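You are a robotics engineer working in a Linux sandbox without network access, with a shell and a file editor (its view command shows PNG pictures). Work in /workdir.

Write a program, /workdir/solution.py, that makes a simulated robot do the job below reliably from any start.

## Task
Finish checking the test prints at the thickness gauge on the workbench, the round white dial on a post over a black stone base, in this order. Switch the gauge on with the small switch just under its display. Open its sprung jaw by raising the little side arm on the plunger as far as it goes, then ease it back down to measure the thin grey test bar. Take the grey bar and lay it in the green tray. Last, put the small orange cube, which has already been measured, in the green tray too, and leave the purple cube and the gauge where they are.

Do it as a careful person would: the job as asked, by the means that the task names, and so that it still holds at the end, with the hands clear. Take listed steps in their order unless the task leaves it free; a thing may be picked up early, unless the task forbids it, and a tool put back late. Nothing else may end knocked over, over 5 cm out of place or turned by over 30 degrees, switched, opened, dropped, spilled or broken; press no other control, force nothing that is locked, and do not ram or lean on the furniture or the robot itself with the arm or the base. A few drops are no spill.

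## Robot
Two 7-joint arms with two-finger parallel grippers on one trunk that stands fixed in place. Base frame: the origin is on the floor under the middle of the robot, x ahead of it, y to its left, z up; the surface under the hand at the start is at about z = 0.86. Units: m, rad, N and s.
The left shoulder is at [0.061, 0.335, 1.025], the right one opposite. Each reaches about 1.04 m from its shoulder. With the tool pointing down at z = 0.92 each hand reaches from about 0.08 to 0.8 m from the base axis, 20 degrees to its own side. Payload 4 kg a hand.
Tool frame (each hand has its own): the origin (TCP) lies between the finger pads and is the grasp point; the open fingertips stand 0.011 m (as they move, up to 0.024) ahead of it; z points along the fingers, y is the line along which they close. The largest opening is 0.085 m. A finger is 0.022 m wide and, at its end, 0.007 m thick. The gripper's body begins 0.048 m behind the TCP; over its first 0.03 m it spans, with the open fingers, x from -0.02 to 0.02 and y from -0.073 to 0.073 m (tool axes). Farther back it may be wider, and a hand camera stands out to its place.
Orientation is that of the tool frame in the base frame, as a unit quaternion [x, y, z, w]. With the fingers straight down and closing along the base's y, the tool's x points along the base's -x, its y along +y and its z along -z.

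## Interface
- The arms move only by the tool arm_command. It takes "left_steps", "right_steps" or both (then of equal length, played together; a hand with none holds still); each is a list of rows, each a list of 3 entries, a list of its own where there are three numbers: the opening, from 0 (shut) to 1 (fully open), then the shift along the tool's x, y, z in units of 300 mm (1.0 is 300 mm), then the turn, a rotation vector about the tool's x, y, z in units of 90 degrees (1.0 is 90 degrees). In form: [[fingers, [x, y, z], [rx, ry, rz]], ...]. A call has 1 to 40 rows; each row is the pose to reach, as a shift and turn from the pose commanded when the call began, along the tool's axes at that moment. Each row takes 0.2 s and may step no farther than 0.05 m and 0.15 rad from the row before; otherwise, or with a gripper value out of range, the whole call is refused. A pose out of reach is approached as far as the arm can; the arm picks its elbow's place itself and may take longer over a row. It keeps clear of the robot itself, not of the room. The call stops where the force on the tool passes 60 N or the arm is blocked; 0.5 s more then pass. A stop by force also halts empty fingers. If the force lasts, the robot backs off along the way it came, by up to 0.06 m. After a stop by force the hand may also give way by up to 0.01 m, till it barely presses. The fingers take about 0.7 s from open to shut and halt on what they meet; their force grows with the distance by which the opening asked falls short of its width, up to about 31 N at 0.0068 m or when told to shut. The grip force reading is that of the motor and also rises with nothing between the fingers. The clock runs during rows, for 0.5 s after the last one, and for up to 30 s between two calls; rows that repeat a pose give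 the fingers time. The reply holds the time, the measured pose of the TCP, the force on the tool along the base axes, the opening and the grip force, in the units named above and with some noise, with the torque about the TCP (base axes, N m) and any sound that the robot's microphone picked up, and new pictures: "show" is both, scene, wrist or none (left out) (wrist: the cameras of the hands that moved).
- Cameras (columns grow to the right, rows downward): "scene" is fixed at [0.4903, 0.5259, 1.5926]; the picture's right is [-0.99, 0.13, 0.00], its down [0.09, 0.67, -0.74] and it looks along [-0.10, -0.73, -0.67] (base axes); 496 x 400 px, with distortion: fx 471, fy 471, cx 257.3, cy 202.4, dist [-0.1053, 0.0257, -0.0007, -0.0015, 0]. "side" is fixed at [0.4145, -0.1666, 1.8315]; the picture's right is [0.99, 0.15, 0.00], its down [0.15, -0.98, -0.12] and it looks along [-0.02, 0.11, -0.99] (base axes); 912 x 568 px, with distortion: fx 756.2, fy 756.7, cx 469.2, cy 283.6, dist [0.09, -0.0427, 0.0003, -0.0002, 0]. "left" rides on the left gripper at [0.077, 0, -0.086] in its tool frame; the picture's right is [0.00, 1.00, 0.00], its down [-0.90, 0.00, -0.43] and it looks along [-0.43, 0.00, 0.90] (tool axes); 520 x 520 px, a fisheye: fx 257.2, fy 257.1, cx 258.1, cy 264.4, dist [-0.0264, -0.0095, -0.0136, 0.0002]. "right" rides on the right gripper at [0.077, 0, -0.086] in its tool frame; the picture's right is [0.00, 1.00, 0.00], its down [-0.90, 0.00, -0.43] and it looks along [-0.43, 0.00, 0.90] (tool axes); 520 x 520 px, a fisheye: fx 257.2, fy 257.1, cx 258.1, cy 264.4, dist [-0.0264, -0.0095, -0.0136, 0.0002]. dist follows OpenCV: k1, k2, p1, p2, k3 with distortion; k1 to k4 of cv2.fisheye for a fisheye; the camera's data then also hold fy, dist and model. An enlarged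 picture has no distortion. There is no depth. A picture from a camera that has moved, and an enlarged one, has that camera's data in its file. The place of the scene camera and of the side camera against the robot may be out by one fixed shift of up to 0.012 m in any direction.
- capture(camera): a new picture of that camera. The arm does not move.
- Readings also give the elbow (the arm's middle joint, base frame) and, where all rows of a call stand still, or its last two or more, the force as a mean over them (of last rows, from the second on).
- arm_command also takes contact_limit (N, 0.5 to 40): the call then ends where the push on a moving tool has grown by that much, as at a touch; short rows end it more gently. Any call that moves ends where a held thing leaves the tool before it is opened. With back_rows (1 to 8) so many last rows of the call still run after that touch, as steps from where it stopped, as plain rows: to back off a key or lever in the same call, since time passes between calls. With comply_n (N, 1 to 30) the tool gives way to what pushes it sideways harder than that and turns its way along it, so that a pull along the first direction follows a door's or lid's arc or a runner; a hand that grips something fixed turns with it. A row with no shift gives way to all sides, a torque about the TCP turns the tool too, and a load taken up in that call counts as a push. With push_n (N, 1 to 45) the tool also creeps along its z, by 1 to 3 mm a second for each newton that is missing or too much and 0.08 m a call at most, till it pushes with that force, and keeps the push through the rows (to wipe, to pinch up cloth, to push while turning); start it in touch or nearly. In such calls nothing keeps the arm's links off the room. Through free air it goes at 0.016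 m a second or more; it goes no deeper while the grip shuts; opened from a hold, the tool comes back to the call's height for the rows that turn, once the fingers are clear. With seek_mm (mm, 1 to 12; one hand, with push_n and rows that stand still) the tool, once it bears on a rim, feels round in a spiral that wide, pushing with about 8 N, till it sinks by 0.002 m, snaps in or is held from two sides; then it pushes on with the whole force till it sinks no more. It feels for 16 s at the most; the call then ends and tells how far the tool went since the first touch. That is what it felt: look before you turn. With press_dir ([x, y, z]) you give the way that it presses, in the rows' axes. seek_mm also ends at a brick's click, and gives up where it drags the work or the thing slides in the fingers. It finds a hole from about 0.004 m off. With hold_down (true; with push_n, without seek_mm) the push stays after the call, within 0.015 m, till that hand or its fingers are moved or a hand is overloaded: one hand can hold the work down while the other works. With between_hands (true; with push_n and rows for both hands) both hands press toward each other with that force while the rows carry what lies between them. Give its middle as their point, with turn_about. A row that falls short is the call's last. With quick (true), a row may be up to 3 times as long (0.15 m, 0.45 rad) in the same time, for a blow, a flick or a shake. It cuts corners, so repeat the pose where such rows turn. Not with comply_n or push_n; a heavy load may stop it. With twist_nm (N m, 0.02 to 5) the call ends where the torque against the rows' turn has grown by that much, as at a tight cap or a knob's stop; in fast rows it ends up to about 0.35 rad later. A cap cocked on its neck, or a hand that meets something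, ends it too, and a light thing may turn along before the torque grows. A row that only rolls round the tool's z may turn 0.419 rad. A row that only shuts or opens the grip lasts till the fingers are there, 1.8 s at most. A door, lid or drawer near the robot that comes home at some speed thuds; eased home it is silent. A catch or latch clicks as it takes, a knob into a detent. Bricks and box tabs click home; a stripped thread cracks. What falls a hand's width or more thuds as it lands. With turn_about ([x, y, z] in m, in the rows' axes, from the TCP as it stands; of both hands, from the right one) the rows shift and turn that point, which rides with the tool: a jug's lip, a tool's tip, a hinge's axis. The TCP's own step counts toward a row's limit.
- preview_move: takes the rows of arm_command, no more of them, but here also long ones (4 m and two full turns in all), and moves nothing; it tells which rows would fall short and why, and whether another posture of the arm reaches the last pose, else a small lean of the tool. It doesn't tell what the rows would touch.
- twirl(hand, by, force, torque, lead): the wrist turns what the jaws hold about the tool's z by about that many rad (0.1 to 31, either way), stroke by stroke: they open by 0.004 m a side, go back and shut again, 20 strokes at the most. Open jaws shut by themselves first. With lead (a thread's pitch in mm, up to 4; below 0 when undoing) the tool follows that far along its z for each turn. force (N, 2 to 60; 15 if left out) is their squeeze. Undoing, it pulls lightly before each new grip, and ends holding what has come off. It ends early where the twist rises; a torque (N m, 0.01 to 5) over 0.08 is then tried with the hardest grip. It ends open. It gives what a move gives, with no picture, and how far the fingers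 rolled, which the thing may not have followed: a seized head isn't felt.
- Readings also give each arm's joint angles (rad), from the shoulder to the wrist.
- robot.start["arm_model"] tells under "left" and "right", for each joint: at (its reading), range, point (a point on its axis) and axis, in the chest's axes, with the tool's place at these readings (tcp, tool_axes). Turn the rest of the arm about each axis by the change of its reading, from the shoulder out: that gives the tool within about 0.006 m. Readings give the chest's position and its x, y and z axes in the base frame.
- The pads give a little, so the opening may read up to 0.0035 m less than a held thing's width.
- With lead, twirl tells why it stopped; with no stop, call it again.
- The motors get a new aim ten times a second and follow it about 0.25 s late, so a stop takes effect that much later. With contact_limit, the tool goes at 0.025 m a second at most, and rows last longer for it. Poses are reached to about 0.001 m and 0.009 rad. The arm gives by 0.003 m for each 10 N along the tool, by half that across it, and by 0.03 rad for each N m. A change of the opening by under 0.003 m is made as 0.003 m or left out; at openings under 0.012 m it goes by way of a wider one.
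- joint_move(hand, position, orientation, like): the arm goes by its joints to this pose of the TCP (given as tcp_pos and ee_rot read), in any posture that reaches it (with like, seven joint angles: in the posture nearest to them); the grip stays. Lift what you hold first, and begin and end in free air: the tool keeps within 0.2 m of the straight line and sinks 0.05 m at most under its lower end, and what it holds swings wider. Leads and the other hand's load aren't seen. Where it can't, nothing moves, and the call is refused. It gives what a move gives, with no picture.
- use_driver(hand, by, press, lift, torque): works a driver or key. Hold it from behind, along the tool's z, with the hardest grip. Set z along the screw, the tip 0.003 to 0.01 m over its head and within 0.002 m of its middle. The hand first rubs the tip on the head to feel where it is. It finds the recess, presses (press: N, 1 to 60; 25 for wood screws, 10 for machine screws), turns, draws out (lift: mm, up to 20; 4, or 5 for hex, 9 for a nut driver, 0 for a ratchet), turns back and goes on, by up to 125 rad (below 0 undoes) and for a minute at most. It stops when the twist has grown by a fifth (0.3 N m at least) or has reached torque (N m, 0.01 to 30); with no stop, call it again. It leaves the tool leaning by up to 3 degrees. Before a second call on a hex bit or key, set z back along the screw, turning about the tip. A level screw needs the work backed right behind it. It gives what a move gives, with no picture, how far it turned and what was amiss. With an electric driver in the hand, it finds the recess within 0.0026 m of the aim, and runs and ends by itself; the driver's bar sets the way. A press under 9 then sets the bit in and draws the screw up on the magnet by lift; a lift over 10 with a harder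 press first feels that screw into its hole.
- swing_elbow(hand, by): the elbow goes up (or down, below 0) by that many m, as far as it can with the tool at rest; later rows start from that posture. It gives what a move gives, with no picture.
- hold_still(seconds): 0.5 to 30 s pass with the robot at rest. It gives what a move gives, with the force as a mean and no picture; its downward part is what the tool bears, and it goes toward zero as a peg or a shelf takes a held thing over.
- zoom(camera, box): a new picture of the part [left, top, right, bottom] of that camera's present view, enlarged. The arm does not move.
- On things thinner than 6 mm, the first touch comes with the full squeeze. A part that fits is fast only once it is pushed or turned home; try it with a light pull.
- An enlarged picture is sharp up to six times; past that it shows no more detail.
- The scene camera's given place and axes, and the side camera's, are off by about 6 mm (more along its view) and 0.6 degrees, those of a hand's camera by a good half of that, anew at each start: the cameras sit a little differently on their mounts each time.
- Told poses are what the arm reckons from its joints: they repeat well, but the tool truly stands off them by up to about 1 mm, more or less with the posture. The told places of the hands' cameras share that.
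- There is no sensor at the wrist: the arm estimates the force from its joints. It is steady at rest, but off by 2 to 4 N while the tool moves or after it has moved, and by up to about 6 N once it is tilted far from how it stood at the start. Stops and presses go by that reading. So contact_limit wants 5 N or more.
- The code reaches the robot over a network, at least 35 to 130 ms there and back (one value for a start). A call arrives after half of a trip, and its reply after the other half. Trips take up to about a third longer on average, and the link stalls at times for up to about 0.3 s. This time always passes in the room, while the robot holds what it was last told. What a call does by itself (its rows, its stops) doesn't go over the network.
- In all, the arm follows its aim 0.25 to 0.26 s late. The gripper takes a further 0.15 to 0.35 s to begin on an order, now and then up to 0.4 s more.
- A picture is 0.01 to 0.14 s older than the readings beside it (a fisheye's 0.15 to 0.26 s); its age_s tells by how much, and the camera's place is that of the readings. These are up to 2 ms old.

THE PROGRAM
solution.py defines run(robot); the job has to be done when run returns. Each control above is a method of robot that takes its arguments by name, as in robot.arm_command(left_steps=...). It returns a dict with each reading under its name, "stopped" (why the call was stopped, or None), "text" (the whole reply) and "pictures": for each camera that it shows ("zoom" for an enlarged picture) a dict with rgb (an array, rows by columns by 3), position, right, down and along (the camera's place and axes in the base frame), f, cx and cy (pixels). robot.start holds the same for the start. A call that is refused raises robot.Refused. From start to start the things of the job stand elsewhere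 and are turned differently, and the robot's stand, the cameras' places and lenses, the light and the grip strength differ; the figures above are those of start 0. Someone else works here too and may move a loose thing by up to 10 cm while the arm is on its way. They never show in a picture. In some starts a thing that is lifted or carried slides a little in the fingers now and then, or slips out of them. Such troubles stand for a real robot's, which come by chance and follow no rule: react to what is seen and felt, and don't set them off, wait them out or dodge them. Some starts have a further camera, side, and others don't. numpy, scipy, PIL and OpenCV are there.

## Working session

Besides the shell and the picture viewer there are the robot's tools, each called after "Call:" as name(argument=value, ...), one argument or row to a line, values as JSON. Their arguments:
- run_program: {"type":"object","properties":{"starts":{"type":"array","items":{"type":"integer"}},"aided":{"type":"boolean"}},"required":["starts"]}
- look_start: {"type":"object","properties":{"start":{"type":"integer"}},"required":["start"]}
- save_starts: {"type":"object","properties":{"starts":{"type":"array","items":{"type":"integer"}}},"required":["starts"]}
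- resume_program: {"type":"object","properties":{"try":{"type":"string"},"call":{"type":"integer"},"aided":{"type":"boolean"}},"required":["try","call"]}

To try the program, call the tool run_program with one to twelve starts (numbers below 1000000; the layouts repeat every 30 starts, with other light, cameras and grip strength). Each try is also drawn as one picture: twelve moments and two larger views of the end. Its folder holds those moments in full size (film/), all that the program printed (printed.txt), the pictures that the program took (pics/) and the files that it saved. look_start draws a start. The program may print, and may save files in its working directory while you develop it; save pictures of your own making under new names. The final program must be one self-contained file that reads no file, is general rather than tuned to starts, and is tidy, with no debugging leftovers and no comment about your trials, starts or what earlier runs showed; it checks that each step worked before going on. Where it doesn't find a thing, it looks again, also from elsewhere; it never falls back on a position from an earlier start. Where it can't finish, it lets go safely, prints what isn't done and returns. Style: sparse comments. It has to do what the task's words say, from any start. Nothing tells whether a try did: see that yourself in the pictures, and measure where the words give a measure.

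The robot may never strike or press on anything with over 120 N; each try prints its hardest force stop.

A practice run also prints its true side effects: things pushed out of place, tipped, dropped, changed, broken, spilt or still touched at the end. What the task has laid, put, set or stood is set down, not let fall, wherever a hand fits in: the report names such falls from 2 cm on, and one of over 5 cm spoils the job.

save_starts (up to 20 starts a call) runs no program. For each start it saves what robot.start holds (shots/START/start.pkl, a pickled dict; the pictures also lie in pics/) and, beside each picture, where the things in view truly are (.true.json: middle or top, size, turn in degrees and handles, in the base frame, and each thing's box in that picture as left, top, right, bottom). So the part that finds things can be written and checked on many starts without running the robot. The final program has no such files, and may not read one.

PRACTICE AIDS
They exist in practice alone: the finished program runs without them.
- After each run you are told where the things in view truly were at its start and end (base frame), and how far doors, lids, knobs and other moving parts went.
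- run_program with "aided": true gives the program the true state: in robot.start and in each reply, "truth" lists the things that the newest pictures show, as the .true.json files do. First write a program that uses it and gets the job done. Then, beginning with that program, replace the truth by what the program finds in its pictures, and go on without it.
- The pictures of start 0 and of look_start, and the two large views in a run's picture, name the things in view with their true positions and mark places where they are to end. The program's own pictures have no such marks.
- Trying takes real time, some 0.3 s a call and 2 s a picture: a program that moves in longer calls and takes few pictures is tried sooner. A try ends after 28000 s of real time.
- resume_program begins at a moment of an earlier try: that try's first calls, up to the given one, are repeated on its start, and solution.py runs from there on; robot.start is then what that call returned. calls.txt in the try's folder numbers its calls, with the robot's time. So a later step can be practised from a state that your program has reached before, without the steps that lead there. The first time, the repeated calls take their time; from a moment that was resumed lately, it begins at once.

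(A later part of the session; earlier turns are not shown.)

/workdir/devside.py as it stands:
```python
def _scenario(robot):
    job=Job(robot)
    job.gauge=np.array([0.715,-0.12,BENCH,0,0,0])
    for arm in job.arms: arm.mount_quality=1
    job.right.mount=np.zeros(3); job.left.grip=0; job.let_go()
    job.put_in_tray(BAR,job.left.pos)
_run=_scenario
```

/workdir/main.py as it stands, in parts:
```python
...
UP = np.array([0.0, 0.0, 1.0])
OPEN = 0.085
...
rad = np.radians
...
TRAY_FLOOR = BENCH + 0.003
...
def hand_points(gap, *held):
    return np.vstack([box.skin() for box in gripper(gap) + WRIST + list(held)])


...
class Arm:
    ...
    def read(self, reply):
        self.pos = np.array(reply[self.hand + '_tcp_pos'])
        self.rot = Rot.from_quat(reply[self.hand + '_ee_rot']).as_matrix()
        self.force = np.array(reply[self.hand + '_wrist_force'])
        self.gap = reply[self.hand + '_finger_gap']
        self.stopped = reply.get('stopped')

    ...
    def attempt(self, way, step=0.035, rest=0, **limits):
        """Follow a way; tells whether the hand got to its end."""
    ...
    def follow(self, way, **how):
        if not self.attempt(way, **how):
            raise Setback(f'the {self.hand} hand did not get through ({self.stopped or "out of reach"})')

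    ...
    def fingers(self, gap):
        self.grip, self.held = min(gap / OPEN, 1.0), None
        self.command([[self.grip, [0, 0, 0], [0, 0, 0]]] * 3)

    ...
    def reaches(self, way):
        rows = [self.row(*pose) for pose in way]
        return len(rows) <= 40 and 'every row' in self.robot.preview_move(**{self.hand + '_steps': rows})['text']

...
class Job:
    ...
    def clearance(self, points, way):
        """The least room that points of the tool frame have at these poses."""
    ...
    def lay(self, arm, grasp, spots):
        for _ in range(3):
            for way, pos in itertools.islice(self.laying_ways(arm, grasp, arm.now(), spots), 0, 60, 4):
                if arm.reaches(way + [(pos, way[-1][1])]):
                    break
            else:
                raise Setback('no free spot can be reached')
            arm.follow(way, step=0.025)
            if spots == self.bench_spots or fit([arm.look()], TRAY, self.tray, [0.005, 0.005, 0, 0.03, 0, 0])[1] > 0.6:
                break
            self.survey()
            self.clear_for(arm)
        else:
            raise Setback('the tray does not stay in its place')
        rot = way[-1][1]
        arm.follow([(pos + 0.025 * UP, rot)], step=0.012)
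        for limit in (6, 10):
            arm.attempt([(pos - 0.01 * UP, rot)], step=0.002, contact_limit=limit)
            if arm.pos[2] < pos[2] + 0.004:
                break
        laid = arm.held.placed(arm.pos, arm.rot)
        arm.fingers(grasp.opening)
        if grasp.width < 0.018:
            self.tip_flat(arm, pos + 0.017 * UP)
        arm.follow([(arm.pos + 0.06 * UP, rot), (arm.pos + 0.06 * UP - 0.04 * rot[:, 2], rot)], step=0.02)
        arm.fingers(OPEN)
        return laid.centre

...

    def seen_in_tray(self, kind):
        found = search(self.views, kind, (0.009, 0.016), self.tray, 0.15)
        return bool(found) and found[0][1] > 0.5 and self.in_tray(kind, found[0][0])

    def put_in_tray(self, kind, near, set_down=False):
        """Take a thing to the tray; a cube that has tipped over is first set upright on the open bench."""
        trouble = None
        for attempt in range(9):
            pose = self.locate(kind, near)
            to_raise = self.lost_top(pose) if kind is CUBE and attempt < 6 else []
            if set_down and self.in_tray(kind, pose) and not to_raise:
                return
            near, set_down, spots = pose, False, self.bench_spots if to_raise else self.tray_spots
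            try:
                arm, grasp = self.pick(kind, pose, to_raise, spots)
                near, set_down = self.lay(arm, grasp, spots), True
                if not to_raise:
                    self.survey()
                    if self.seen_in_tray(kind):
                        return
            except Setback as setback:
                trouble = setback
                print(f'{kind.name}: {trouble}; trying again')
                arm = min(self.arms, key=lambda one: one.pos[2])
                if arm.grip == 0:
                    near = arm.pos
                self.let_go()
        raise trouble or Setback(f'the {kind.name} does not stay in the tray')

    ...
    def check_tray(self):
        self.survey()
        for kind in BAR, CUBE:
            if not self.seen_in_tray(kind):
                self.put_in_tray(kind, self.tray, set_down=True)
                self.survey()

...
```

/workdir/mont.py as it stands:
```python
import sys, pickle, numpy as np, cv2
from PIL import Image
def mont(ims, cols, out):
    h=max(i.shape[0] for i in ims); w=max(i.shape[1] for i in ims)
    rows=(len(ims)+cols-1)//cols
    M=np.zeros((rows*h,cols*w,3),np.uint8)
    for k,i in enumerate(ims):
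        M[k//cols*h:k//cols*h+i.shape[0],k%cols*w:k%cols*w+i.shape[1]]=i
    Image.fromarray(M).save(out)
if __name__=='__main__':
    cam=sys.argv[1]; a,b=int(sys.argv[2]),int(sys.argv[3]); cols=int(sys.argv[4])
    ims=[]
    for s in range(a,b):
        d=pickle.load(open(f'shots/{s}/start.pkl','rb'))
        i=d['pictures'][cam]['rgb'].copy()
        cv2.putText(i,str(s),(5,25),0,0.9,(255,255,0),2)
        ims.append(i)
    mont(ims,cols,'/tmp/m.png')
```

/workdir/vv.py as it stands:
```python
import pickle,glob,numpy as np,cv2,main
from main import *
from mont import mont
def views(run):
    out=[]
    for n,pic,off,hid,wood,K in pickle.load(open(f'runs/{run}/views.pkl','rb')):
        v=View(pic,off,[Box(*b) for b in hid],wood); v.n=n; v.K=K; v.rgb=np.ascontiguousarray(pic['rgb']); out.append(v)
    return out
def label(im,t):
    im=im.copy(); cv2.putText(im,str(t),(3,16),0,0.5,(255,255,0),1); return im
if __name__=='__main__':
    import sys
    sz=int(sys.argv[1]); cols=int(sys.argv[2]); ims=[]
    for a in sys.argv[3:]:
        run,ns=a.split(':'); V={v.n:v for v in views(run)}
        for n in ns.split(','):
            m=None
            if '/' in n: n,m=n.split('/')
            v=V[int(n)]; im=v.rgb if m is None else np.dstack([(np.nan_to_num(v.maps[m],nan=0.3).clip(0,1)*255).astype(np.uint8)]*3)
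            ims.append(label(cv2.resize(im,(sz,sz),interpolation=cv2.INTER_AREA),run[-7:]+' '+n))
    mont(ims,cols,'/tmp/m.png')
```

Call:
resume_program(
  try="016_start53",
  call=107,
  aided=true,
)

```text
start 53: the program ran to its end; ended at 250 s after 57 calls; force stops 0; side effects: none; picture: runs/017_start53/film.png
truly, at the start (base frame, m): thickness gauge power switch middle [0.688, -0.12, 1.026], turned to -24.0 degrees (shut -24.0, open 24.0); thickness gauge lifter middle [0.715, -0.141, 0.96], slid to 0.0115 (shut 0.0, open 0.05); printed test bar middle [0.691, -0.125, 0.901], turned 180.0 degrees; done tray top [0.307, -0.069, 0.863], turned -103.0 degrees; test cube middle [0.458, -0.188, 0.872], turned -59.0 degrees; drone battery middle [0.611, 0.08, 0.873], turned -90.0 degrees; drone battery middle [0.61, 0.145, 0.873], turned -88.0 degrees; drone battery middle [0.598, 0.21, 0.873], turned -82.0 degrees; drone battery charger power switch middle [0.653, 0.052, 0.883], turned to -24.0 degrees (shut -24.0, open 24.0); done tray middle [0.307, -0.069, 0.885], turned -103.0 degrees; finished sensor board middle [0.547, 0.35, 0.864], turned -85.0 degrees; arbor press ram middle [0.72, -0.35, 1.123], slid to -0.0 (shut 0.0, open 0.07); drone battery charger middle [0.74, 0.13, 0.889], turned -90.0 degrees; spool roller middle [0.516, -0.25, 0.869], turned -94.0 degrees; test cube middle [0.614, -0.12, 0.872], turned -90.0 degrees; spool roller middle [0.52, -0.325, 0.869], turned -96.0 degrees
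truly, at the end (base frame, m): thickness gauge power switch middle [0.688, -0.12, 1.036], turned to 24.0 degrees (shut -24.0, open 24.0); thickness gauge lifter middle [0.715, -0.141, 0.949], slid to -0.0 (shut 0.0, open 0.05); printed test bar middle [0.321, -0.056, 0.875], turned -163.0 degrees; done tray top [0.307, -0.069, 0.863], turned -103.0 degrees; test cube middle [0.458, -0.188, 0.872], turned -59.0 degrees; done tray middle [0.307, -0.069, 0.885], turned -103.0 degrees; spool roller middle [0.516, -0.25, 0.869], turned -94.0 degrees; test cube middle [0.614, -0.12, 0.872], turned -90.0 degrees; spool roller middle [0.52, -0.325, 0.869], turned -96.0 degrees; drone battery middle [0.611, 0.08, 0.873], turned -90.0 degrees; drone battery charger power switch middle [0.653, 0.052, 0.883], turned to -24.0 degrees (shut -24.0, open 24.0); drone battery middle [0.61, 0.145, 0.873], turned -88.0 degrees; spool roller middle [0.53, -0.4, 0.869], turned -85.0 degrees; drone battery middle [0.598, 0.21, 0.873], turned -82.0 degrees
truly, parts that move: thickness gauge power switch turns from -24 (shut) to 24 (open) degrees: -24 at the start, -24 to 24 on the way, 24 at the end; thickness gauge lifter slides from 0 (shut) to 50 (open) mm: 11.5 at the start, -0 to 50 on the way, -0 at the end; drone battery charger power switch turns from -24 (shut) to 24 (open) degrees: -24 at the start, -24 to -24 on the way, -24 at the end; arbor press ram slides from 0 (shut) to 70 (open) mm: -0 at the start, -0 to -0 on the way, -0 at the end; board test jig lever turns from 0 (shut) to 95 (open) degrees: -0 at the start, -0 to -0 on the way, -0 at the end; board test jig pin plate slides from 0 (shut) to 70 (open) mm: -0 at the start, -0 to -0 on the way, -0 at the end; blue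 parts cabinet bottom row fourth drawer slides from 0 (shut) to 100 (open) mm: -0 at the start, -0 to -0 on the way, -0 at the end
```

```bash
cd /workdir; cut -c1-200 runs/017_start53/log.txt
```

```text
   [0] start stopped in row 8 (left hand): the held thing left the tool; the commanded pose is now the  []
[0] t=173 let_go
  [7] search green tray [0.77, 0.45, 0.41, 0.4, 0.29] err [-0.5 -1.5  0. ] [0.1 0.  0. ]
  [7] search grey bar [0.43, 0.35, 0.16, 0.1, 0.08] err [ 1.2 -9.1 -1.2] [-0.3  6.2 -9. ]
[7] t=184 inspect
  [15] search grey bar [0.49, 0.28, 0.23] err [ 0.3 -7.4 -2.2] [0.6 4.9 4.8]
  [15] fit grey bar q 0.46 err [5.6 4.1 1.5] [ 0.2  4.6 13.8]
  [15] fit grey bar q 0.46 err [-1.5 -6.9 -2. ] [-0.2  0.   0. ]
  [15] fit grey bar q 0.71 err [ 1.5 -1.5 -8.3] [-0.1  0.  90. ]
[15] t=192 pick
[15] t=192 plan
   -> ('right', array([-28.,   0.,   0.,   0.]), array([-0.    ,  0.    ,  0.0137]), np.float64(0.0154)) cpu 1.0
  [20] fit grey bar q 0.87 err [-3.4 -0.1 -3.1] [-0.  0. 90.]
   [25] moved printed test bar [0.469, -0.112, 0.872] 152.0 -> [0.468, -0.111, 0.952] 152.0 tilt 90 
   -> 0.0121 cpu 1.2
[25] t=206 lay
   [27] moved printed test bar [0.468, -0.111, 0.952] 152.0 -> [0.302, -0.1, 0.954] -178.0 tilt 90 
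  [28] fit green tray q 0.59 err [2.9 1.2 0. ] [-0.8  0.   0. ]
   [29] moved printed test bar [0.302, -0.1, 0.954] -178.0 -> [0.302, -0.1, 0.996] -178.0 tilt 90 
   [30] moved printed test bar [0.302, -0.1, 0.996] -178.0 -> [0.366, -0.18, 1.207] 178.0 tilt 90 
  [33] search green tray [0.79, 0.45, 0.42, 0.36, 0.29] err [-0.4 -1.8  0. ] [-0.  0.  0.]
   [36] moved printed test bar [0.366, -0.18, 1.207] 178.0 -> [0.316, -0.04, 0.954] -163.0 tilt 90 
  [37] fit green tray q 0.64 err [4.7 2.8 0. ] [-0.3  0.   0. ]
   [38] moved printed test bar [0.316, -0.04, 0.954] -163.0 -> [0.316, -0.041, 0.9] -163.0 tilt 90 
   [39] moved printed test bar [0.316, -0.041, 0.9] -163.0 -> [0.317, -0.041, 0.875] -163.0 tilt 90 
   [39] short right [ 0.9  0.1 10.7] 0.0 [ 0.2 -0.6  2.7]
   [41] moved printed test bar [0.317, -0.041, 0.875] -163.0 -> [0.321, -0.055, 0.875] -163.0 tilt 90 
   -> (array([ 0.3143, -0.0414,  0.8757]), array([ 0.0304, -0.0009, -0.0093])) cpu 1.3
  [47] search green tray [0.77, 0.44, 0.37, 0.3, 0.28] err [-0.5 -1.7  0. ] [0.2 0.  0. ]
  [47] search grey bar [0.47, 0.29, 0.07, 0.06, 0.06] err [ 4.  -9.1  2.1] [-0.5  1.1 25.7]
  [49] search green tray [0.76, 0.43, 0.41, 0.39, 0.37] err [-0.3 -1.7  0. ] [0.2 0.  0. ]
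  [49] search grey bar [0.48, 0.26, 0.08, 0.07, 0.03] err [ 0.4  5.1 -0.4] [ 0.5 -0.6 10.7]
[49] t=240 inspect
  [57] search grey bar [0.48, 0.29, 0.29] err [1.  5.6 3.5] [-1.1  2.4 13.2]
  [57] fit grey bar q 0.74 err [ 3.8 -4.1 -4. ] [ 0.  -0.5 70.6]
  [57] fit grey bar q 0.44 err [ 4.  -7.4  8.6] [0.2 0.  0. ]
  [57] fit grey bar q 0.61 err [ 5.6 -1.7 -9.3] [-0.3  0.  90. ]
end 57 249.5
```

```bash
cd /workdir; python3 - <<'E'
s=open('main.py').read()
def rep(a,b):
    global s
    assert s.count(a)==1,(s.count(a),a)
    s=s.replace(a,b)
a=s.index("        rot = way[-1][1]\n        arm.follow([(pos + 0.025 * UP"); b=s.index("    def seen_in_tray(self, kind):")
s=s[:a]+'''        if grasp.width > 0.018 or not self.roll_flat(arm, grasp):
            self.set_down(arm, grasp, pos)
        arm.fingers(OPEN)
        return pos

    def set_down(self, arm, grasp, pos):
        rot = arm.rot
        arm.follow([(pos + 0.025 * UP, rot)], step=0.012)
        for limit in (6, 10):
            arm.attempt([(pos - 0.01 * UP, rot)], step=0.002, contact_limit=limit)
            if arm.pos[2] < pos[2] + 0.004:
                break
        arm.fingers(grasp.opening)
        arm.follow([(arm.pos + 0.06 * UP, rot), (arm.pos + 0.06 * UP - 0.04 * rot[:, 2], rot)], step=0.02)

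    def roll_flat(self, arm, grasp):
        """Set down a bar that is held on its edge, rolled so far that it settles on its face, if there is room."""
        points, options = hand_points(0.024, grasp.held), []
        for roll, aside in itertools.product(rad([40, -40]), np.arange(-0.045, 0.05, 0.015)):
            rot = Rot.from_rotvec(roll * np.cross(arm.rot[:, 1], UP)).as_matrix() @ arm.rot
            pos = np.r_[(arm.pos + aside * arm.rot[:, 1])[:2], TRAY_FLOOR + 0.002 - (points @ rot[2]).min()]
            way = [(pos + height * UP, rot) for height in (self.CARRY, 0.045, 0.015, 0)]
            options.append((self.clearance(points, way), way))
        for room, way in sorted(options, key=lambda option: -option[0]):
            if room > 0.006 and arm.reaches(way):
                arm.follow(way[:3], step=0.015)
                arm.attempt(way[3:], step=0.002, contact_limit=8)
                arm.fingers(0.024)
                back = arm.pos - 0.03 * arm.rot[:, 2]
                arm.follow([(back, arm.rot), (back + self.CARRY * UP, arm.rot)], step=0.008)
                return True
        return False

'''+s[b:]
rep("def put_in_tray(self, kind, near, set_down=False):","def put_in_tray(self, kind, near, laid=False):")
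rep("if set_down and self.in_tray","if laid and self.in_tray")
rep("near, set_down, spots = pose","near, laid, spots = pose")
rep("near, set_down = self.lay","near, laid = self.lay")
rep("self.tray, set_down=True","self.tray, laid=True")
open('main.py','w').write(s)
E
sed -i 's/job.right.mount=np.zeros(3);/job.left.mount=np.array([0.6,-0.1,-1.5])\/1000; job.right.mount=np.array([1.7,1.9,-5.2])\/1000;/' devside.py
cat main.py dev.py devside.py > solution.py; python3 -c "import solution"
```

```text
(no output)
```

Call:
resume_program(
  try="016_start53",
  call=107,
  aided=true,
)

```text
start 53: the program ran to its end; ended at 234 s after 39 calls; force stops 0; side effects: printed test bar was let fall 5 cm into its place; picture: runs/018_start53/film.png
truly, at the start (base frame, m): thickness gauge power switch middle [0.688, -0.12, 1.026], turned to -24.0 degrees (shut -24.0, open 24.0); thickness gauge lifter middle [0.715, -0.141, 0.96], slid to 0.0115 (shut 0.0, open 0.05); printed test bar middle [0.691, -0.125, 0.901], turned 180.0 degrees; done tray top [0.307, -0.069, 0.863], turned -103.0 degrees; test cube middle [0.458, -0.188, 0.872], turned -59.0 degrees; drone battery middle [0.611, 0.08, 0.873], turned -90.0 degrees; drone battery middle [0.61, 0.145, 0.873], turned -88.0 degrees; drone battery middle [0.598, 0.21, 0.873], turned -82.0 degrees; drone battery charger power switch middle [0.653, 0.052, 0.883], turned to -24.0 degrees (shut -24.0, open 24.0); done tray middle [0.307, -0.069, 0.885], turned -103.0 degrees; finished sensor board middle [0.547, 0.35, 0.864], turned -85.0 degrees; arbor press ram middle [0.72, -0.35, 1.123], slid to -0.0 (shut 0.0, open 0.07); drone battery charger middle [0.74, 0.13, 0.889], turned -90.0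 degrees; spool roller middle [0.516, -0.25, 0.869], turned -94.0 degrees; test cube middle [0.614, -0.12, 0.872], turned -90.0 degrees; spool roller middle [0.52, -0.325, 0.869], turned -96.0 degrees
truly, at the end (base frame, m): thickness gauge power switch middle [0.688, -0.12, 1.036], turned to 24.0 degrees (shut -24.0, open 24.0); thickness gauge lifter middle [0.715, -0.141, 0.949], slid to -0.0 (shut 0.0, open 0.05); printed test bar middle [0.295, -0.097, 0.869], turned 151.0 degrees; done tray top [0.307, -0.069, 0.863], turned -103.0 degrees; test cube middle [0.458, -0.188, 0.872], turned -59.0 degrees; done tray middle [0.307, -0.069, 0.885], turned -103.0 degrees; spool roller middle [0.516, -0.25, 0.869], turned -94.0 degrees; arbor press ram middle [0.72, -0.35, 1.123], slid to -0.0 (shut 0.0, open 0.07); spool roller middle [0.52, -0.325, 0.869], turned -96.0 degrees; drone battery middle [0.598, 0.21, 0.873], turned -82.0 degrees; drone battery middle [0.61, 0.145, 0.873], turned -88.0 degrees; test cube middle [0.614, -0.12, 0.872], turned -90.0 degrees; finished sensor board middle [0.547, 0.35, 0.864], turned -85.0 degrees; board test jig lever middle [0.769, 0.336, 1.199], turned to -0.0 degrees (shut 0.0, open 95.0); drone battery middle [0.611, 0.08, 0.873], turned -90.0 degrees; spool roller middle [0.53, -0.4, 0.869], turned -85.0 degrees
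truly, parts that move: thickness gauge power switch turns from -24 (shut) to 24 (open) degrees: -24 at the start, -24 to 24 on the way, 24 at the end; thickness gauge lifter slides from 0 (shut) to 50 (open) mm: 11.5 at the start, -0 to 11.5 on the way, -0 at the end; drone battery charger power switch turns from -24 (shut) to 24 (open) degrees: -24 at the start, -24 to -24 on the way, -24 at the end; arbor press ram slides from 0 (shut) to 70 (open) mm: -0 at the start, -0 to -0 on the way, -0 at the end; board test jig lever turns from 0 (shut) to 95 (open) degrees: -0 at the start, -0 to -0 on the way, -0 at the end
```

```bash
cd /workdir; sed -n '/ lay$/,$p' runs/018_start53/log.txt | cut -c1-200
```

```text
[26] t=215 lay
   [28] moved printed test bar [0.335, -0.105, 0.945] 131.0 -> [0.295, -0.099, 0.949] 152.0 tilt 179 
  [29] fit green tray q 0.92 err [-0.8 -2.3  0. ] [-0.5  0.   0. ]
   [30] moved printed test bar [0.295, -0.098, 0.949] 152.0 -> [0.295, -0.097, 0.893] 151.0 tilt 180 
   [31] moved printed test bar [0.295, -0.097, 0.893] 151.0 -> [0.295, -0.097, 0.869] 151.0 tilt 180 
   [31] short right [-0.3  0.4 10. ] 0.0 [-0.6 -0.6  2.1]
   -> (array([ 0.2842, -0.0919,  0.888 ]), array([-0.0261,  0.0145,  0.003 ])) cpu 0.3
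  [39] search green tray [0.89, 0.7, 0.44, 0.27, 0.24] err [-2.1 -0.8  0. ] [-0.5  0.   0. ]
  [39] search grey bar [0.79, 0.58, 0.09, 0.08, 0.03] err [-0.8 -0.3  1.3] [ 1.   5.5 12.9]
end 39 233.6
```

```bash
cd /workdir; sed -n '1,/ lay$/p' runs/018_start53/log.txt | cut -c1-200; cat runs/018_start53/calls.txt | head -130 | tail -32
```

```text
[0] t=174 let_go
  [7] search green tray [0.88, 0.79, 0.44, 0.4, 0.23] err [-2.6 -1.   0. ] [-0.7  0.   0. ]
  [7] search grey bar [0.79, 0.47, 0.4, 0.07, 0.06] err [  0.1  11.5 -79.2] [-13.9   2.3  16.7]
[7] t=185 inspect
  [15] search grey bar [0.86, 0.5, 0.37, 0.03] err [  2.2  11.6 -78.9] [-14.2   2.5  11.3]
  [15] fit grey bar q 0.77 err [  2.2  11.3 -77.7] [-15.6   5.4   2.3]
  [15] fit grey bar q 0.74 err [  2.1  11.1 -81.8] [-14.8   0.    0. ]
  [15] fit grey bar q 0.43 err [ -4.3  11.8 -70.7] [-14.6   0.   90. ]
[15] t=194 pick
[15] t=194 plan
   -> ('right', array([-49.,   0.,   0.,   0.]), array([-0.015,  0.   ,  0.019]), np.float64(0.0144)) cpu 0.9
  [21] fit grey bar q 0.79 err [  2.7  10.5 -80.6] [-14.6   0.    0. ]
   [25] moved printed test bar [0.334, -0.118, 0.947] 146.0 -> [0.335, -0.106, 0.869] 131.0 tilt 180 
   [26] moved printed test bar [0.335, -0.106, 0.869] 131.0 -> [0.335, -0.105, 0.946] 131.0 tilt 180 
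   -> 0.0239 cpu 1.0
[26] t=215 lay
99 161.1 s capture
100 161.3 s zoom
101 163.2 s arm_command
102 164.2 s arm_command
103 166.8 s arm_command
104 168.4 s arm_command
105 171.0 s arm_command
106 171.3 s preview_move
107 174.3 s arm_command
108 176.3 s arm_command
109 177.5 s arm_command
110 180.5 s arm_command
111 182.3 s arm_command
112 184.6 s arm_command
113 184.7 s capture
114 185.1 s capture
115 189.1 s arm_command
116 189.2 s preview_move
117 192.3 s arm_command
118 192.4 s capture
119 192.6 s zoom
120 193.8 s arm_command
121 193.9 s capture
122 194.1 s zoom
123 200.1 s arm_command
124 200.2 s preview_move
125 200.3 s preview_move
126 204.1 s arm_command
127 204.2 s capture
128 204.4 s zoom
129 206.2 s arm_command
130 208.2 s arm_command
```

View /workdir/runs/018_start53/film.png

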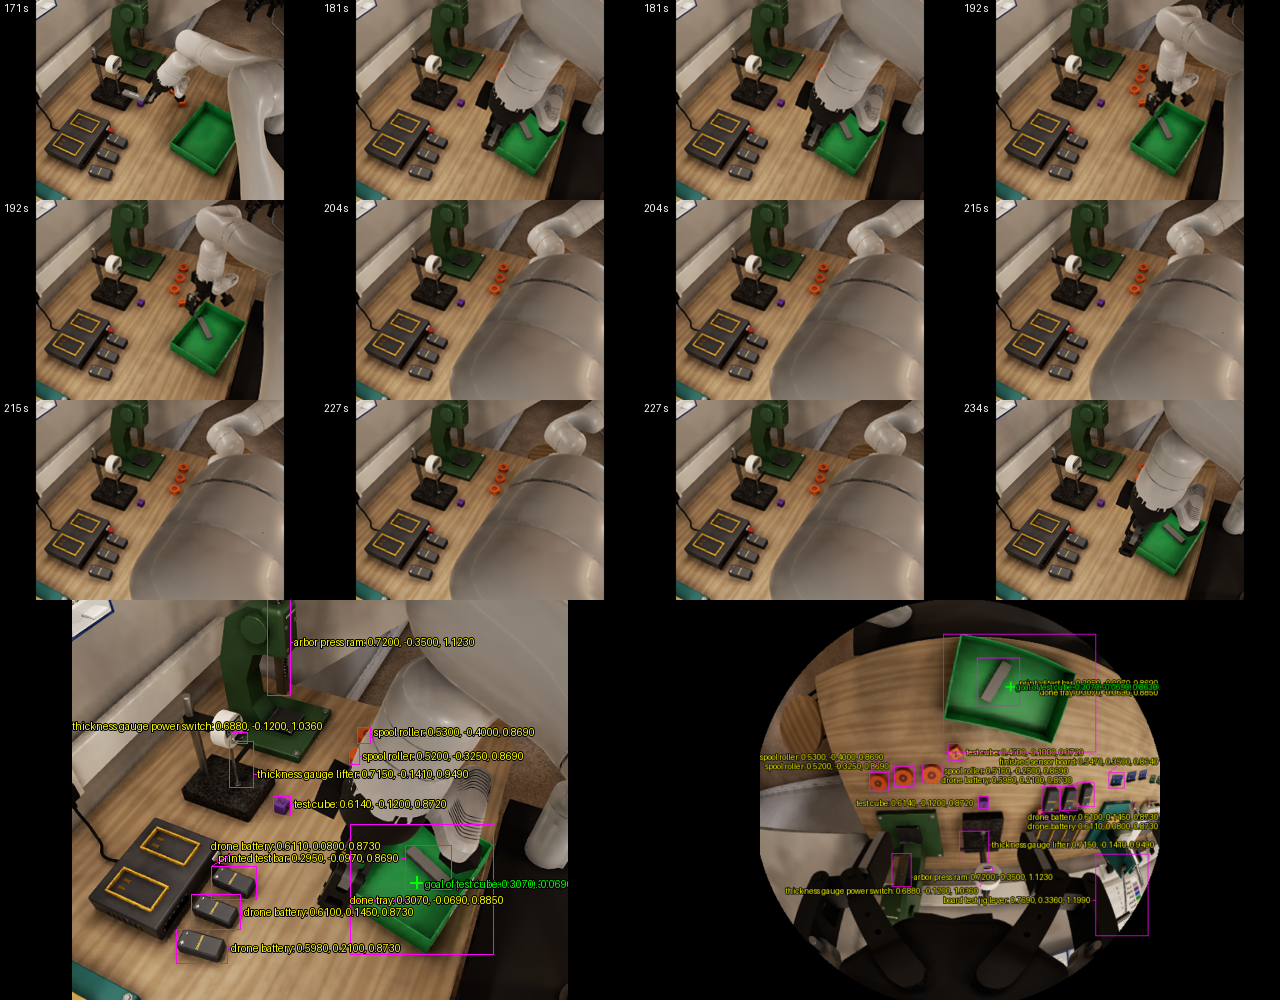

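Call:
resume_program(
  try="016_start53",
  call=112,
  aided=true,
)

```text
start 53: the program ran to its end; ended at 460 s after 215 calls; force stops 0; side effects: none; picture: runs/019_start53/film.png
truly, at the start (base frame, m): thickness gauge power switch middle [0.688, -0.12, 1.026], turned to -24.0 degrees (shut -24.0, open 24.0); thickness gauge lifter middle [0.715, -0.141, 0.96], slid to 0.0115 (shut 0.0, open 0.05); printed test bar middle [0.691, -0.125, 0.901], turned 180.0 degrees; done tray top [0.307, -0.069, 0.863], turned -103.0 degrees; test cube middle [0.458, -0.188, 0.872], turned -59.0 degrees; drone battery middle [0.611, 0.08, 0.873], turned -90.0 degrees; drone battery middle [0.61, 0.145, 0.873], turned -88.0 degrees; drone battery middle [0.598, 0.21, 0.873], turned -82.0 degrees; drone battery charger power switch middle [0.653, 0.052, 0.883], turned to -24.0 degrees (shut -24.0, open 24.0); done tray middle [0.307, -0.069, 0.885], turned -103.0 degrees; finished sensor board middle [0.547, 0.35, 0.864], turned -85.0 degrees; arbor press ram middle [0.72, -0.35, 1.123], slid to -0.0 (shut 0.0, open 0.07); drone battery charger middle [0.74, 0.13, 0.889], turned -90.0 degrees; spool roller middle [0.516, -0.25, 0.869], turned -94.0 degrees; test cube middle [0.614, -0.12, 0.872], turned -90.0 degrees; spool roller middle [0.52, -0.325, 0.869], turned -96.0 degrees
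truly, at the end (base frame, m): thickness gauge power switch middle [0.688, -0.12, 1.036], turned to 24.0 degrees (shut -24.0, open 24.0); thickness gauge lifter middle [0.715, -0.141, 0.949], slid to -0.0 (shut 0.0, open 0.05); printed test bar middle [0.505, -0.103, 0.872], turned 160.0 degrees; done tray top [0.307, -0.069, 0.863], turned -103.0 degrees; test cube middle [0.458, -0.188, 0.872], turned -59.0 degrees; drone battery middle [0.611, 0.08, 0.873], turned -90.0 degrees; drone battery middle [0.61, 0.145, 0.873], turned -88.0 degrees; drone battery charger power switch middle [0.653, 0.052, 0.883], turned to -24.0 degrees (shut -24.0, open 24.0); drone battery middle [0.598, 0.21, 0.873], turned -82.0 degrees; drone battery charger middle [0.74, 0.13, 0.889], turned -90.0 degrees; test cube middle [0.614, -0.12, 0.872], turned -90.0 degrees; finished sensor board middle [0.547, 0.35, 0.864], turned -85.0 degrees; thickness gauge middle [0.74, -0.12, 0.98], turned -90.0 degrees; done tray middle [0.307, -0.069, 0.885], turned -103.0 degrees; board test jig pin plate middle [0.72, 0.41, 1.029], slid to -0.0 (shut 0.0, open 0.07); board test jig lever middle [0.769, 0.336, 1.199], turned to -0.0 degrees (shut 0.0, open 95.0)
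truly, parts that move: thickness gauge power switch turns from -24 (shut) to 24 (open) degrees: -24 at the start, -24 to 24 on the way, 24 at the end; thickness gauge lifter slides from 0 (shut) to 50 (open) mm: 11.5 at the start, -0 to 11.5 on the way, -0 at the end; drone battery charger power switch turns from -24 (shut) to 24 (open) degrees: -24 at the start, -24 to -24 on the way, -24 at the end; arbor press ram slides from 0 (shut) to 70 (open) mm: -0 at the start, -0 to -0 on the way, -0 at the end; board test jig lever turns from 0 (shut) to 95 (open) degrees: -0 at the start, -0 to -0 on the way, -0 at the end; arbor press lever turns from 0 (shut) to 95 (open) degrees: -0 at the start, -0 to -0 on the way, -0 at the end; board test jig pin plate slides from 0 (shut) to 70 (open) mm: -0 at the start, -0 to -0 on the way, -0 at the end; board test jig flash button slides from 0 (shut) to 3 (open) mm: -0 at the start, -0 to -0 on the way, -0 at the end
CRASH
```

```bash
cd /workdir; cat runs/019_start53/log.txt | cut -c1-200
```

```text
[0] t=184 let_go
  [5] search green tray [0.88, 0.68, 0.41, 0.4, 0.28] err [-1.8 -0.4  0. ] [-0.5  0.   0. ]
  [5] search grey bar [0.07, 0.07, 0.06] err [-126.9  152.9   -4.5] [ -6.9 -23.5  17.4]
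[5] t=188 inspect
  [13] search grey bar [] None
  [17] search green tray [0.92, 0.4, 0.36, 0.2, 0.12] err [-2.2  1.1  0. ] [-0.2  0.   0. ]
  [17] search grey bar [0.07, 0.06] err [-117.7  178.2  -21.6] [-16.  -16.4 -11.3]
  [17] search grey bar [0.59, 0.57, 0.56, 0.55, 0.51] err [ 90.8 248.   14.2] [21.4  6.7 -4.7]
[17] t=202 inspect
  [25] search grey bar [0.64, 0.61, 0.56, 0.47] err [114.6 250.3   2.5] [24.8 24.4  4.8]
  [25] fit grey bar q 0.60 err [115.3 250.6   2.2] [24.5 24.7  0.8]
  [25] fit grey bar q 0.39 err [126.  251.2   6.8] [21.1  0.   0. ]
  [25] fit grey bar q 0.30 err [125.8 243.6  15.1] [22.1  0.  90. ]
  [29] search green tray [0.95, 0.68, 0.47, 0.38, 0.37] err [-1.1 -0.8  0. ] [-0.4  0.   0. ]
  [29] search grey bar [0.02] err [-90.5 143.1  14.7] [-74.5 -20.5  -4. ]
  [29] search grey bar [0.64, 0.56, 0.52, 0.52, 0.46] err [189.2 286.9  15.2] [-53.5 -19.   28.6]
[29] t=216 inspect
  [37] search grey bar [0.57, 0.54, 0.47, 0.45, 0.35] err [133.6 327.8 -17.1] [43.8 43.4  6.4]
  [37] fit grey bar q 0.64 err [129.1 326.5 -11. ] [45.6 43.4 16.2]
  [37] fit grey bar q 0.27 err [120.1 318.4   9.5] [32.6  0.   0. ]
  [37] fit grey bar q 0.15 err [121.  327.1  22.7] [51.5  0.  90. ]
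[37] t=227 pick
[37] t=227 plan
grey bar: no way to take the grey bar was found; trying again
[37] t=227 let_go
  [41] search green tray [0.86, 0.41, 0.37, 0.34, 0.26] err [-1.5 -1.3  0. ] [-0.4  0.   0. ]
  [41] search grey bar [0.58, 0.55, 0.55, 0.54, 0.53] err [178.  184.   28.5] [67.4 30.3 28. ]
[41] t=234 inspect
  [49] search grey bar [0.63, 0.62, 0.59, 0.57, 0.53] err [114.8 184.8   5.1] [23.  24.7  3.8]
  [49] fit grey bar q 0.58 err [109.5 182.4  13.7] [26.6 26.8  5.6]
  [49] fit grey bar q 0.55 err [ 92.6 186.    8.4] [19.  0.  0.]
  [49] fit grey bar q 0.34 err [105.  191.9   3.3] [19.3  0.  90. ]
  [53] search green tray [0.94, 0.4, 0.4, 0.19, 0.07] err [-2.  1.  0.] [-0.4  0.   0. ]
  [53] search grey bar [0.76, 0.62, 0.59, 0.58, 0.57] err [ 85.  316.7  27.6] [23.  29.9 -2.1]
  [53] search grey bar [0.59, 0.58, 0.57, 0.55, 0.5] err [ 89.6 248.6  13.8] [21.2  6.5 -4.6]
[53] t=251 inspect
  [61] search grey bar [0.55, 0.49, 0.4] err [102.1 316.2   3.3] [31.6 26.5  2.1]
  [61] fit grey bar q 0.50 err [105.7 317.7  -2.3] [32.6 25.5  0.9]
  [61] fit grey bar q 0.31 err [113.  316.4  10.2] [28.6  0.   0. ]
  [61] fit grey bar q 0.25 err [114.5 311.1  14.3] [28.9  0.  90. ]
  [65] search green tray [0.95, 0.83, 0.68, 0.5, 0.38] err [-1.3 -0.9  0. ] [-0.6  0.   0. ]
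  [65] search grey bar [0.62, 0.58, 0.57, 0.56, 0.55] err [188.2 284.7  16.2] [-47.5  23.5 -27.5]
  [65] search grey bar [0.59, 0.56, 0.56, 0.55, 0.52] err [202.4 287.4   0.1] [-50.6  21.2 -24.8]
[65] t=266 inspect
  [73] search grey bar [0.52, 0.47, 0.37, 0.35] err [229.  287.9 -17.8] [-66.6  -2.9  24.2]
  [73] fit grey bar q 0.49 err [220.8 290.6  -9.7] [-69.   -0.8  25.6]
  [73] fit grey bar q 0.37 err [224.3 291.6  -8.6] [-70.   0.   0.]
  [73] fit grey bar q 0.36 err [225.4 293.9  -9.5] [-69.8   0.   90. ]
  [77] search green tray [0.88, 0.44, 0.4, 0.36, 0.13] err [-1.5 -2.   0. ] [-0.8  0.   0. ]
  [77] search grey bar [0.57, 0.52, 0.52, 0.5, 0.47] err [ 91.2 179.9  16. ] [21.6  6.2  9.6]
  [77] search grey bar [0.57, 0.52, 0.51, 0.49, 0.48] err [ 91.5 179.8  16. ] [21.7  6.6  8.1]
[77] t=284 inspect
  [85] search grey bar [0.64, 0.58, 0.23] err [112.7 183.4   8.3] [23.2 25.2 -0.1]
  [85] fit grey bar q 0.61 err [106.9 181.3  17.6] [25.  27.4  4.4]
  [85] fit grey bar q 0.37 err [ 95.  185.5   4.7] [19.5  0.   0. ]
  [85] fit grey bar q 0.31 err [ 87.1 176.8   7.3] [21.4  0.  90. ]
[85] t=294 pick
[85] t=294 plan
   -> ('left', array([  5., -27.,  29.,   0.]), array([-0.0263,  0.    ,  0.0205]), np.float64(0.0173)) cpu 0.7
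  [90] fit grey bar q 0.52 err [106.1 182.5  15.9] [19.  27.4  4.4]
grey bar: the fingers did not get the grey bar; trying again
[94] t=305 let_go
  [101] search green tray [0.9, 0.84, 0.49, 0.4, 0.34] err [-2.1 -1.   0. ] [-0.7  0.   0. ]
  [101] search grey bar [0.57, 0.56, 0.55, 0.55, 0.43] err [ 89.8 183.6  12.1] [21.4  4.8  1.1]
[101] t=315 inspect
  [109] search grey bar [0.61, 0.57, 0.48, 0.24] err [114.2 184.1   5.2] [20.9 23.4  6.3]
  [109] fit grey bar q 0.54 err [118.9 184.7  -0.7] [22.3 23.1  2.2]
  [109] fit grey bar q 0.40 err [125.  184.4  10. ] [18.8  0.   0. ]
  [109] fit grey bar q 0.26 err [114.  190.5   5.2] [18.9  0.  90. ]
  [113] search green tray [0.94, 0.38, 0.36, 0.2, 0.09] err [-2.3  0.9  0. ] [-0.3  0.   0. ]
  [113] search grey bar [0.61, 0.58, 0.58, 0.57, 0.51] err [199.7 205.2   2.4] [-83.8 -15.2 -28.8]
  [113] search grey bar [0.6, 0.59, 0.59, 0.56, 0.35] err [184.  206.3  21.1] [-60.1  12.2 -28.4]
[113] t=330 inspect
  [121] search grey bar [0.59, 0.58, 0.55, 0.51] err [158.4 233.1  47.5] [-51.7  15.2 -33.5]
  [121] fit grey bar q 0.64 err [150.4 219.3  53.7] [-65.    4.2 -43.6]
  [121] fit grey bar q 0.36 err [145.4 211.1  67.3] [-69.7   0.    0. ]
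  [121] fit grey bar q 0.39 err [147.6 207.4  65.5] [-69.5   0.   90. ]
[121] t=341 pick
[121] t=341 plan
grey bar: no way to take the grey bar was found; trying again
[121] t=341 let_go
  [125] search green tray [0.87, 0.58, 0.52, 0.39, 0.29] err [-2.5 -0.6  0. ] [-0.4  0.   0. ]
  [125] search grey bar [0.58, 0.57, 0.55, 0.54, 0.53] err [ 96.  240.3  20.3] [35.7 20.4 10. ]
[125] t=349 inspect
  [133] search grey bar [0.66, 0.58, 0.57, 0.55, 0.53] err [112.9 250.3   5.5] [25.7 25.2  5.3]
  [133] fit grey bar q 0.60 err [114.8 251.2   3. ] [26.6 25.3  1.2]
  [133] fit grey bar q 0.36 err [123.2 251.2   9.1] [21.7  0.   0. ]
  [133] fit grey bar q 0.30 err [121.1 242.8  21.4] [22.  0. 90.]
  [137] search green tray [0.93, 0.4, 0.37, 0.18, 0.14] err [-2.   1.3  0. ] [-0.3  0.   0. ]
  [137] search grey bar [0.76, 0.59, 0.59, 0.58, 0.57] err [ 82.2 316.3  31.3] [21.9 29.1  2.6]
  [137] search grey bar [0.6, 0.6, 0.58, 0.57, 0.42] err [172.8 234.4  33.6] [-60.6  -9.8  34.5]
[137] t=363 inspect
  [145] search grey bar [0.54, 0.5, 0.48, 0.44] err [100.2 319.1   7. ] [41.3 22.7 13.6]
  [145] fit grey bar q 0.50 err [102.1 319.1   5.7] [37.4 20.9  2.7]
  [145] fit grey bar q 0.36 err [112.3 319.1   9.3] [29.  0.  0.]
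  [145] fit grey bar q 0.30 err [100.5 309.3  20.2] [28.5  0.  90. ]
  [149] search green tray [0.96, 0.67, 0.46, 0.4, 0.4] err [-1.3 -0.9  0. ] [-0.5  0.   0. ]
  [149] search grey bar [0.65, 0.61, 0.57, 0.56, 0.53] err [185.8 284.2  18.2] [-65.7  -5.8  34.6]
  [149] search grey bar [0.63, 0.61, 0.57, 0.55, 0.52] err [194.2 290.3   9.2] [-63.6  -7.5  30.9]
[149] t=380 inspect
  [157] search grey bar [0.46, 0.42, 0.39, 0.38, 0.25] err [120.6 249.5  -0.5] [24.3 29.9 14.8]
  [157] fit grey bar q 0.60 err [108.  248.7   5.7] [23.3 20.4  6.9]
  [157] fit grey bar q 0.63 err [ 96.2 249.7   0.7] [20.9  0.   0. ]
  [157] fit grey bar q 0.39 err [ 96.6 256.2  -0.4] [20.1  0.  90. ]
[157] t=389 pick
[157] t=389 plan
   -> ('left', array([ 1.,  0., 12.,  0.]), array([0.0106, 0.    , 0.0207]), np.float64(0.0105)) cpu 1.0
  [162] fit grey bar q 0.28 err [102.7 250.7  -2.9] [22.5  0.   0. ]
grey bar: the grey bar is no longer there; trying again
[162] t=393 let_go
  [167] search green tray [0.9, 0.54, 0.47, 0.43, 0.4] err [-2.3 -1.1  0. ] [-0.8  0.   0. ]
  [167] search grey bar [0.59, 0.57, 0.55, 0.55, 0.55] err [ 94.7 175.6  22. ] [32.8 21.4 12.1]
[167] t=400 inspect
  [175] search grey bar [0.61, 0.6, 0.57] err [110.1 184.7  12.9] [20.9 26.6 -7.6]
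  [175] fit grey bar q 0.59 err [114.3 184.7   4.8] [21.6 24.9  0.6]
  [175] fit grey bar q 0.37 err [121.5 182.5  14.6] [19.9  0.   0. ]
  [175] fit grey bar q 0.30 err [ 97.6 192.    0.6] [18.7  0.  90. ]
  [179] search green tray [0.94, 0.94, 0.77, 0.36, 0.15] err [-2.5  0.8  0. ] [-0.3  0.   0. ]
  [179] search grey bar [0.72, 0.6, 0.59, 0.57, 0.54] err [ 84.  316.8  29.1] [ 22.2  30.5 -15.7]
  [179] search grey bar [0.61, 0.6, 0.57, 0.53, 0.5] err [188.9 281.3  14.9] [-46.8 -24.2  26. ]
[179] t=414 inspect
  [187] search grey bar [0.52, 0.52, 0.46] err [100.7 315.2   6.3] [30.9 26.9  9.9]
  [187] fit grey bar q 0.46 err [ 99.7 313.9   8.1] [32.7 27.4  3.5]
  [187] fit grey bar q 0.29 err [110.2 315.1  13.5] [27.6  0.   0. ]
  [187] fit grey bar q 0.25 err [115.  311.   12.2] [28.8  0.  90. ]
  [191] search green tray [0.96, 0.69, 0.47, 0.38, 0.36] err [-0.9 -0.4  0. ] [-0.7  0.   0. ]
  [191] search grey bar [0.59, 0.58, 0.55, 0.55, 0.54] err [209.5 292.9  -7.1] [-59.9  11.5 -25. ]
  [191] search grey bar [0.61, 0.57, 0.55, 0.55, 0.54] err [185.2 283.5  20.7] [-53.3  19.1 -27.4]
[191] t=429 inspect
  [195] search green tray [0.88, 0.86, 0.48, 0.4, 0.29] err [-2.4 -1.1  0. ] [-0.8  0.   0. ]
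  [195] search grey bar [0.59, 0.56, 0.55, 0.55, 0.55] err [172.2 187.1  33.5] [74.7 26.1 29.3]
  [195] search grey bar [0.57, 0.56, 0.56, 0.55, 0.54] err [169.3 223.9  36.2] [-63.8  -5.9  33. ]
[195] t=435 inspect
  [203] search grey bar [0.64, 0.56, 0.55, 0.46, 0.19] err [114.7 184.7   5.8] [22.6 25.3  2.7]
  [203] fit grey bar q 0.56 err [117.5 186.    0.4] [23.8 24.4  3.7]
  [203] fit grey bar q 0.41 err [121.7 182.6  14. ] [20.  0.  0.]
  [203] fit grey bar q 0.33 err [112.4 177.5  13.5] [20.1  0.  90. ]
  [207] search green tray [0.93, 0.4, 0.37, 0.18, 0.13] err [-2.   1.1  0. ] [-0.3  0.   0. ]
  [207] search grey bar [0.59, 0.58, 0.58, 0.56, 0.54] err [174.4 197.4  32.3] [-54.9 -17.3  26.4]
  [207] search grey bar [0.58, 0.58, 0.58, 0.56, 0.51] err [196.8 282.1   6.9] [-50.9  20.9 -25.7]
[207] t=450 inspect
  [215] search grey bar [0.67, 0.57, 0.53, 0.48] err [111.6 250.    8. ] [24.  25.   4.4]
  [215] fit grey bar q 0.58 err [102.8 250.   22. ] [21.5 28.  -1.7]
  [215] fit grey bar q 0.39 err [ 93.6 250.5   5.7] [20.6  0.   0. ]
  [215] fit grey bar q 0.19 err [ 98.4 244.1  21.9] [17.4  0.  90. ]
Traceback (most recent call last):
  File "solution.py", line 1089, in run
    try: _run(LOG)
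         ~~~~^^^^^
  File "solution.py", line 1098, in _scenario
    job.put_in_tray(BAR,job.left.pos)
    ~~~~~~~~~~~~~~~^^^^^^^^^^^^^^^^^^
  File "solution.py", line 934, in put_in_tray
    pose = self.locate(kind, near)
  File "solution.py", line 745, in locate
    raise Setback(f'the {kind.name} was not found')
<run_path>.Setback: the grey bar was not found

end 215 459.9
```

```bash
cd /workdir; python3 vv.py 300 4 019_start53:85,85/grey,157,157/grey 016_start53:122,122/grey,155,155/grey 019_start53:17,17/grey,37,37/grey
```

```text
(no output)
```

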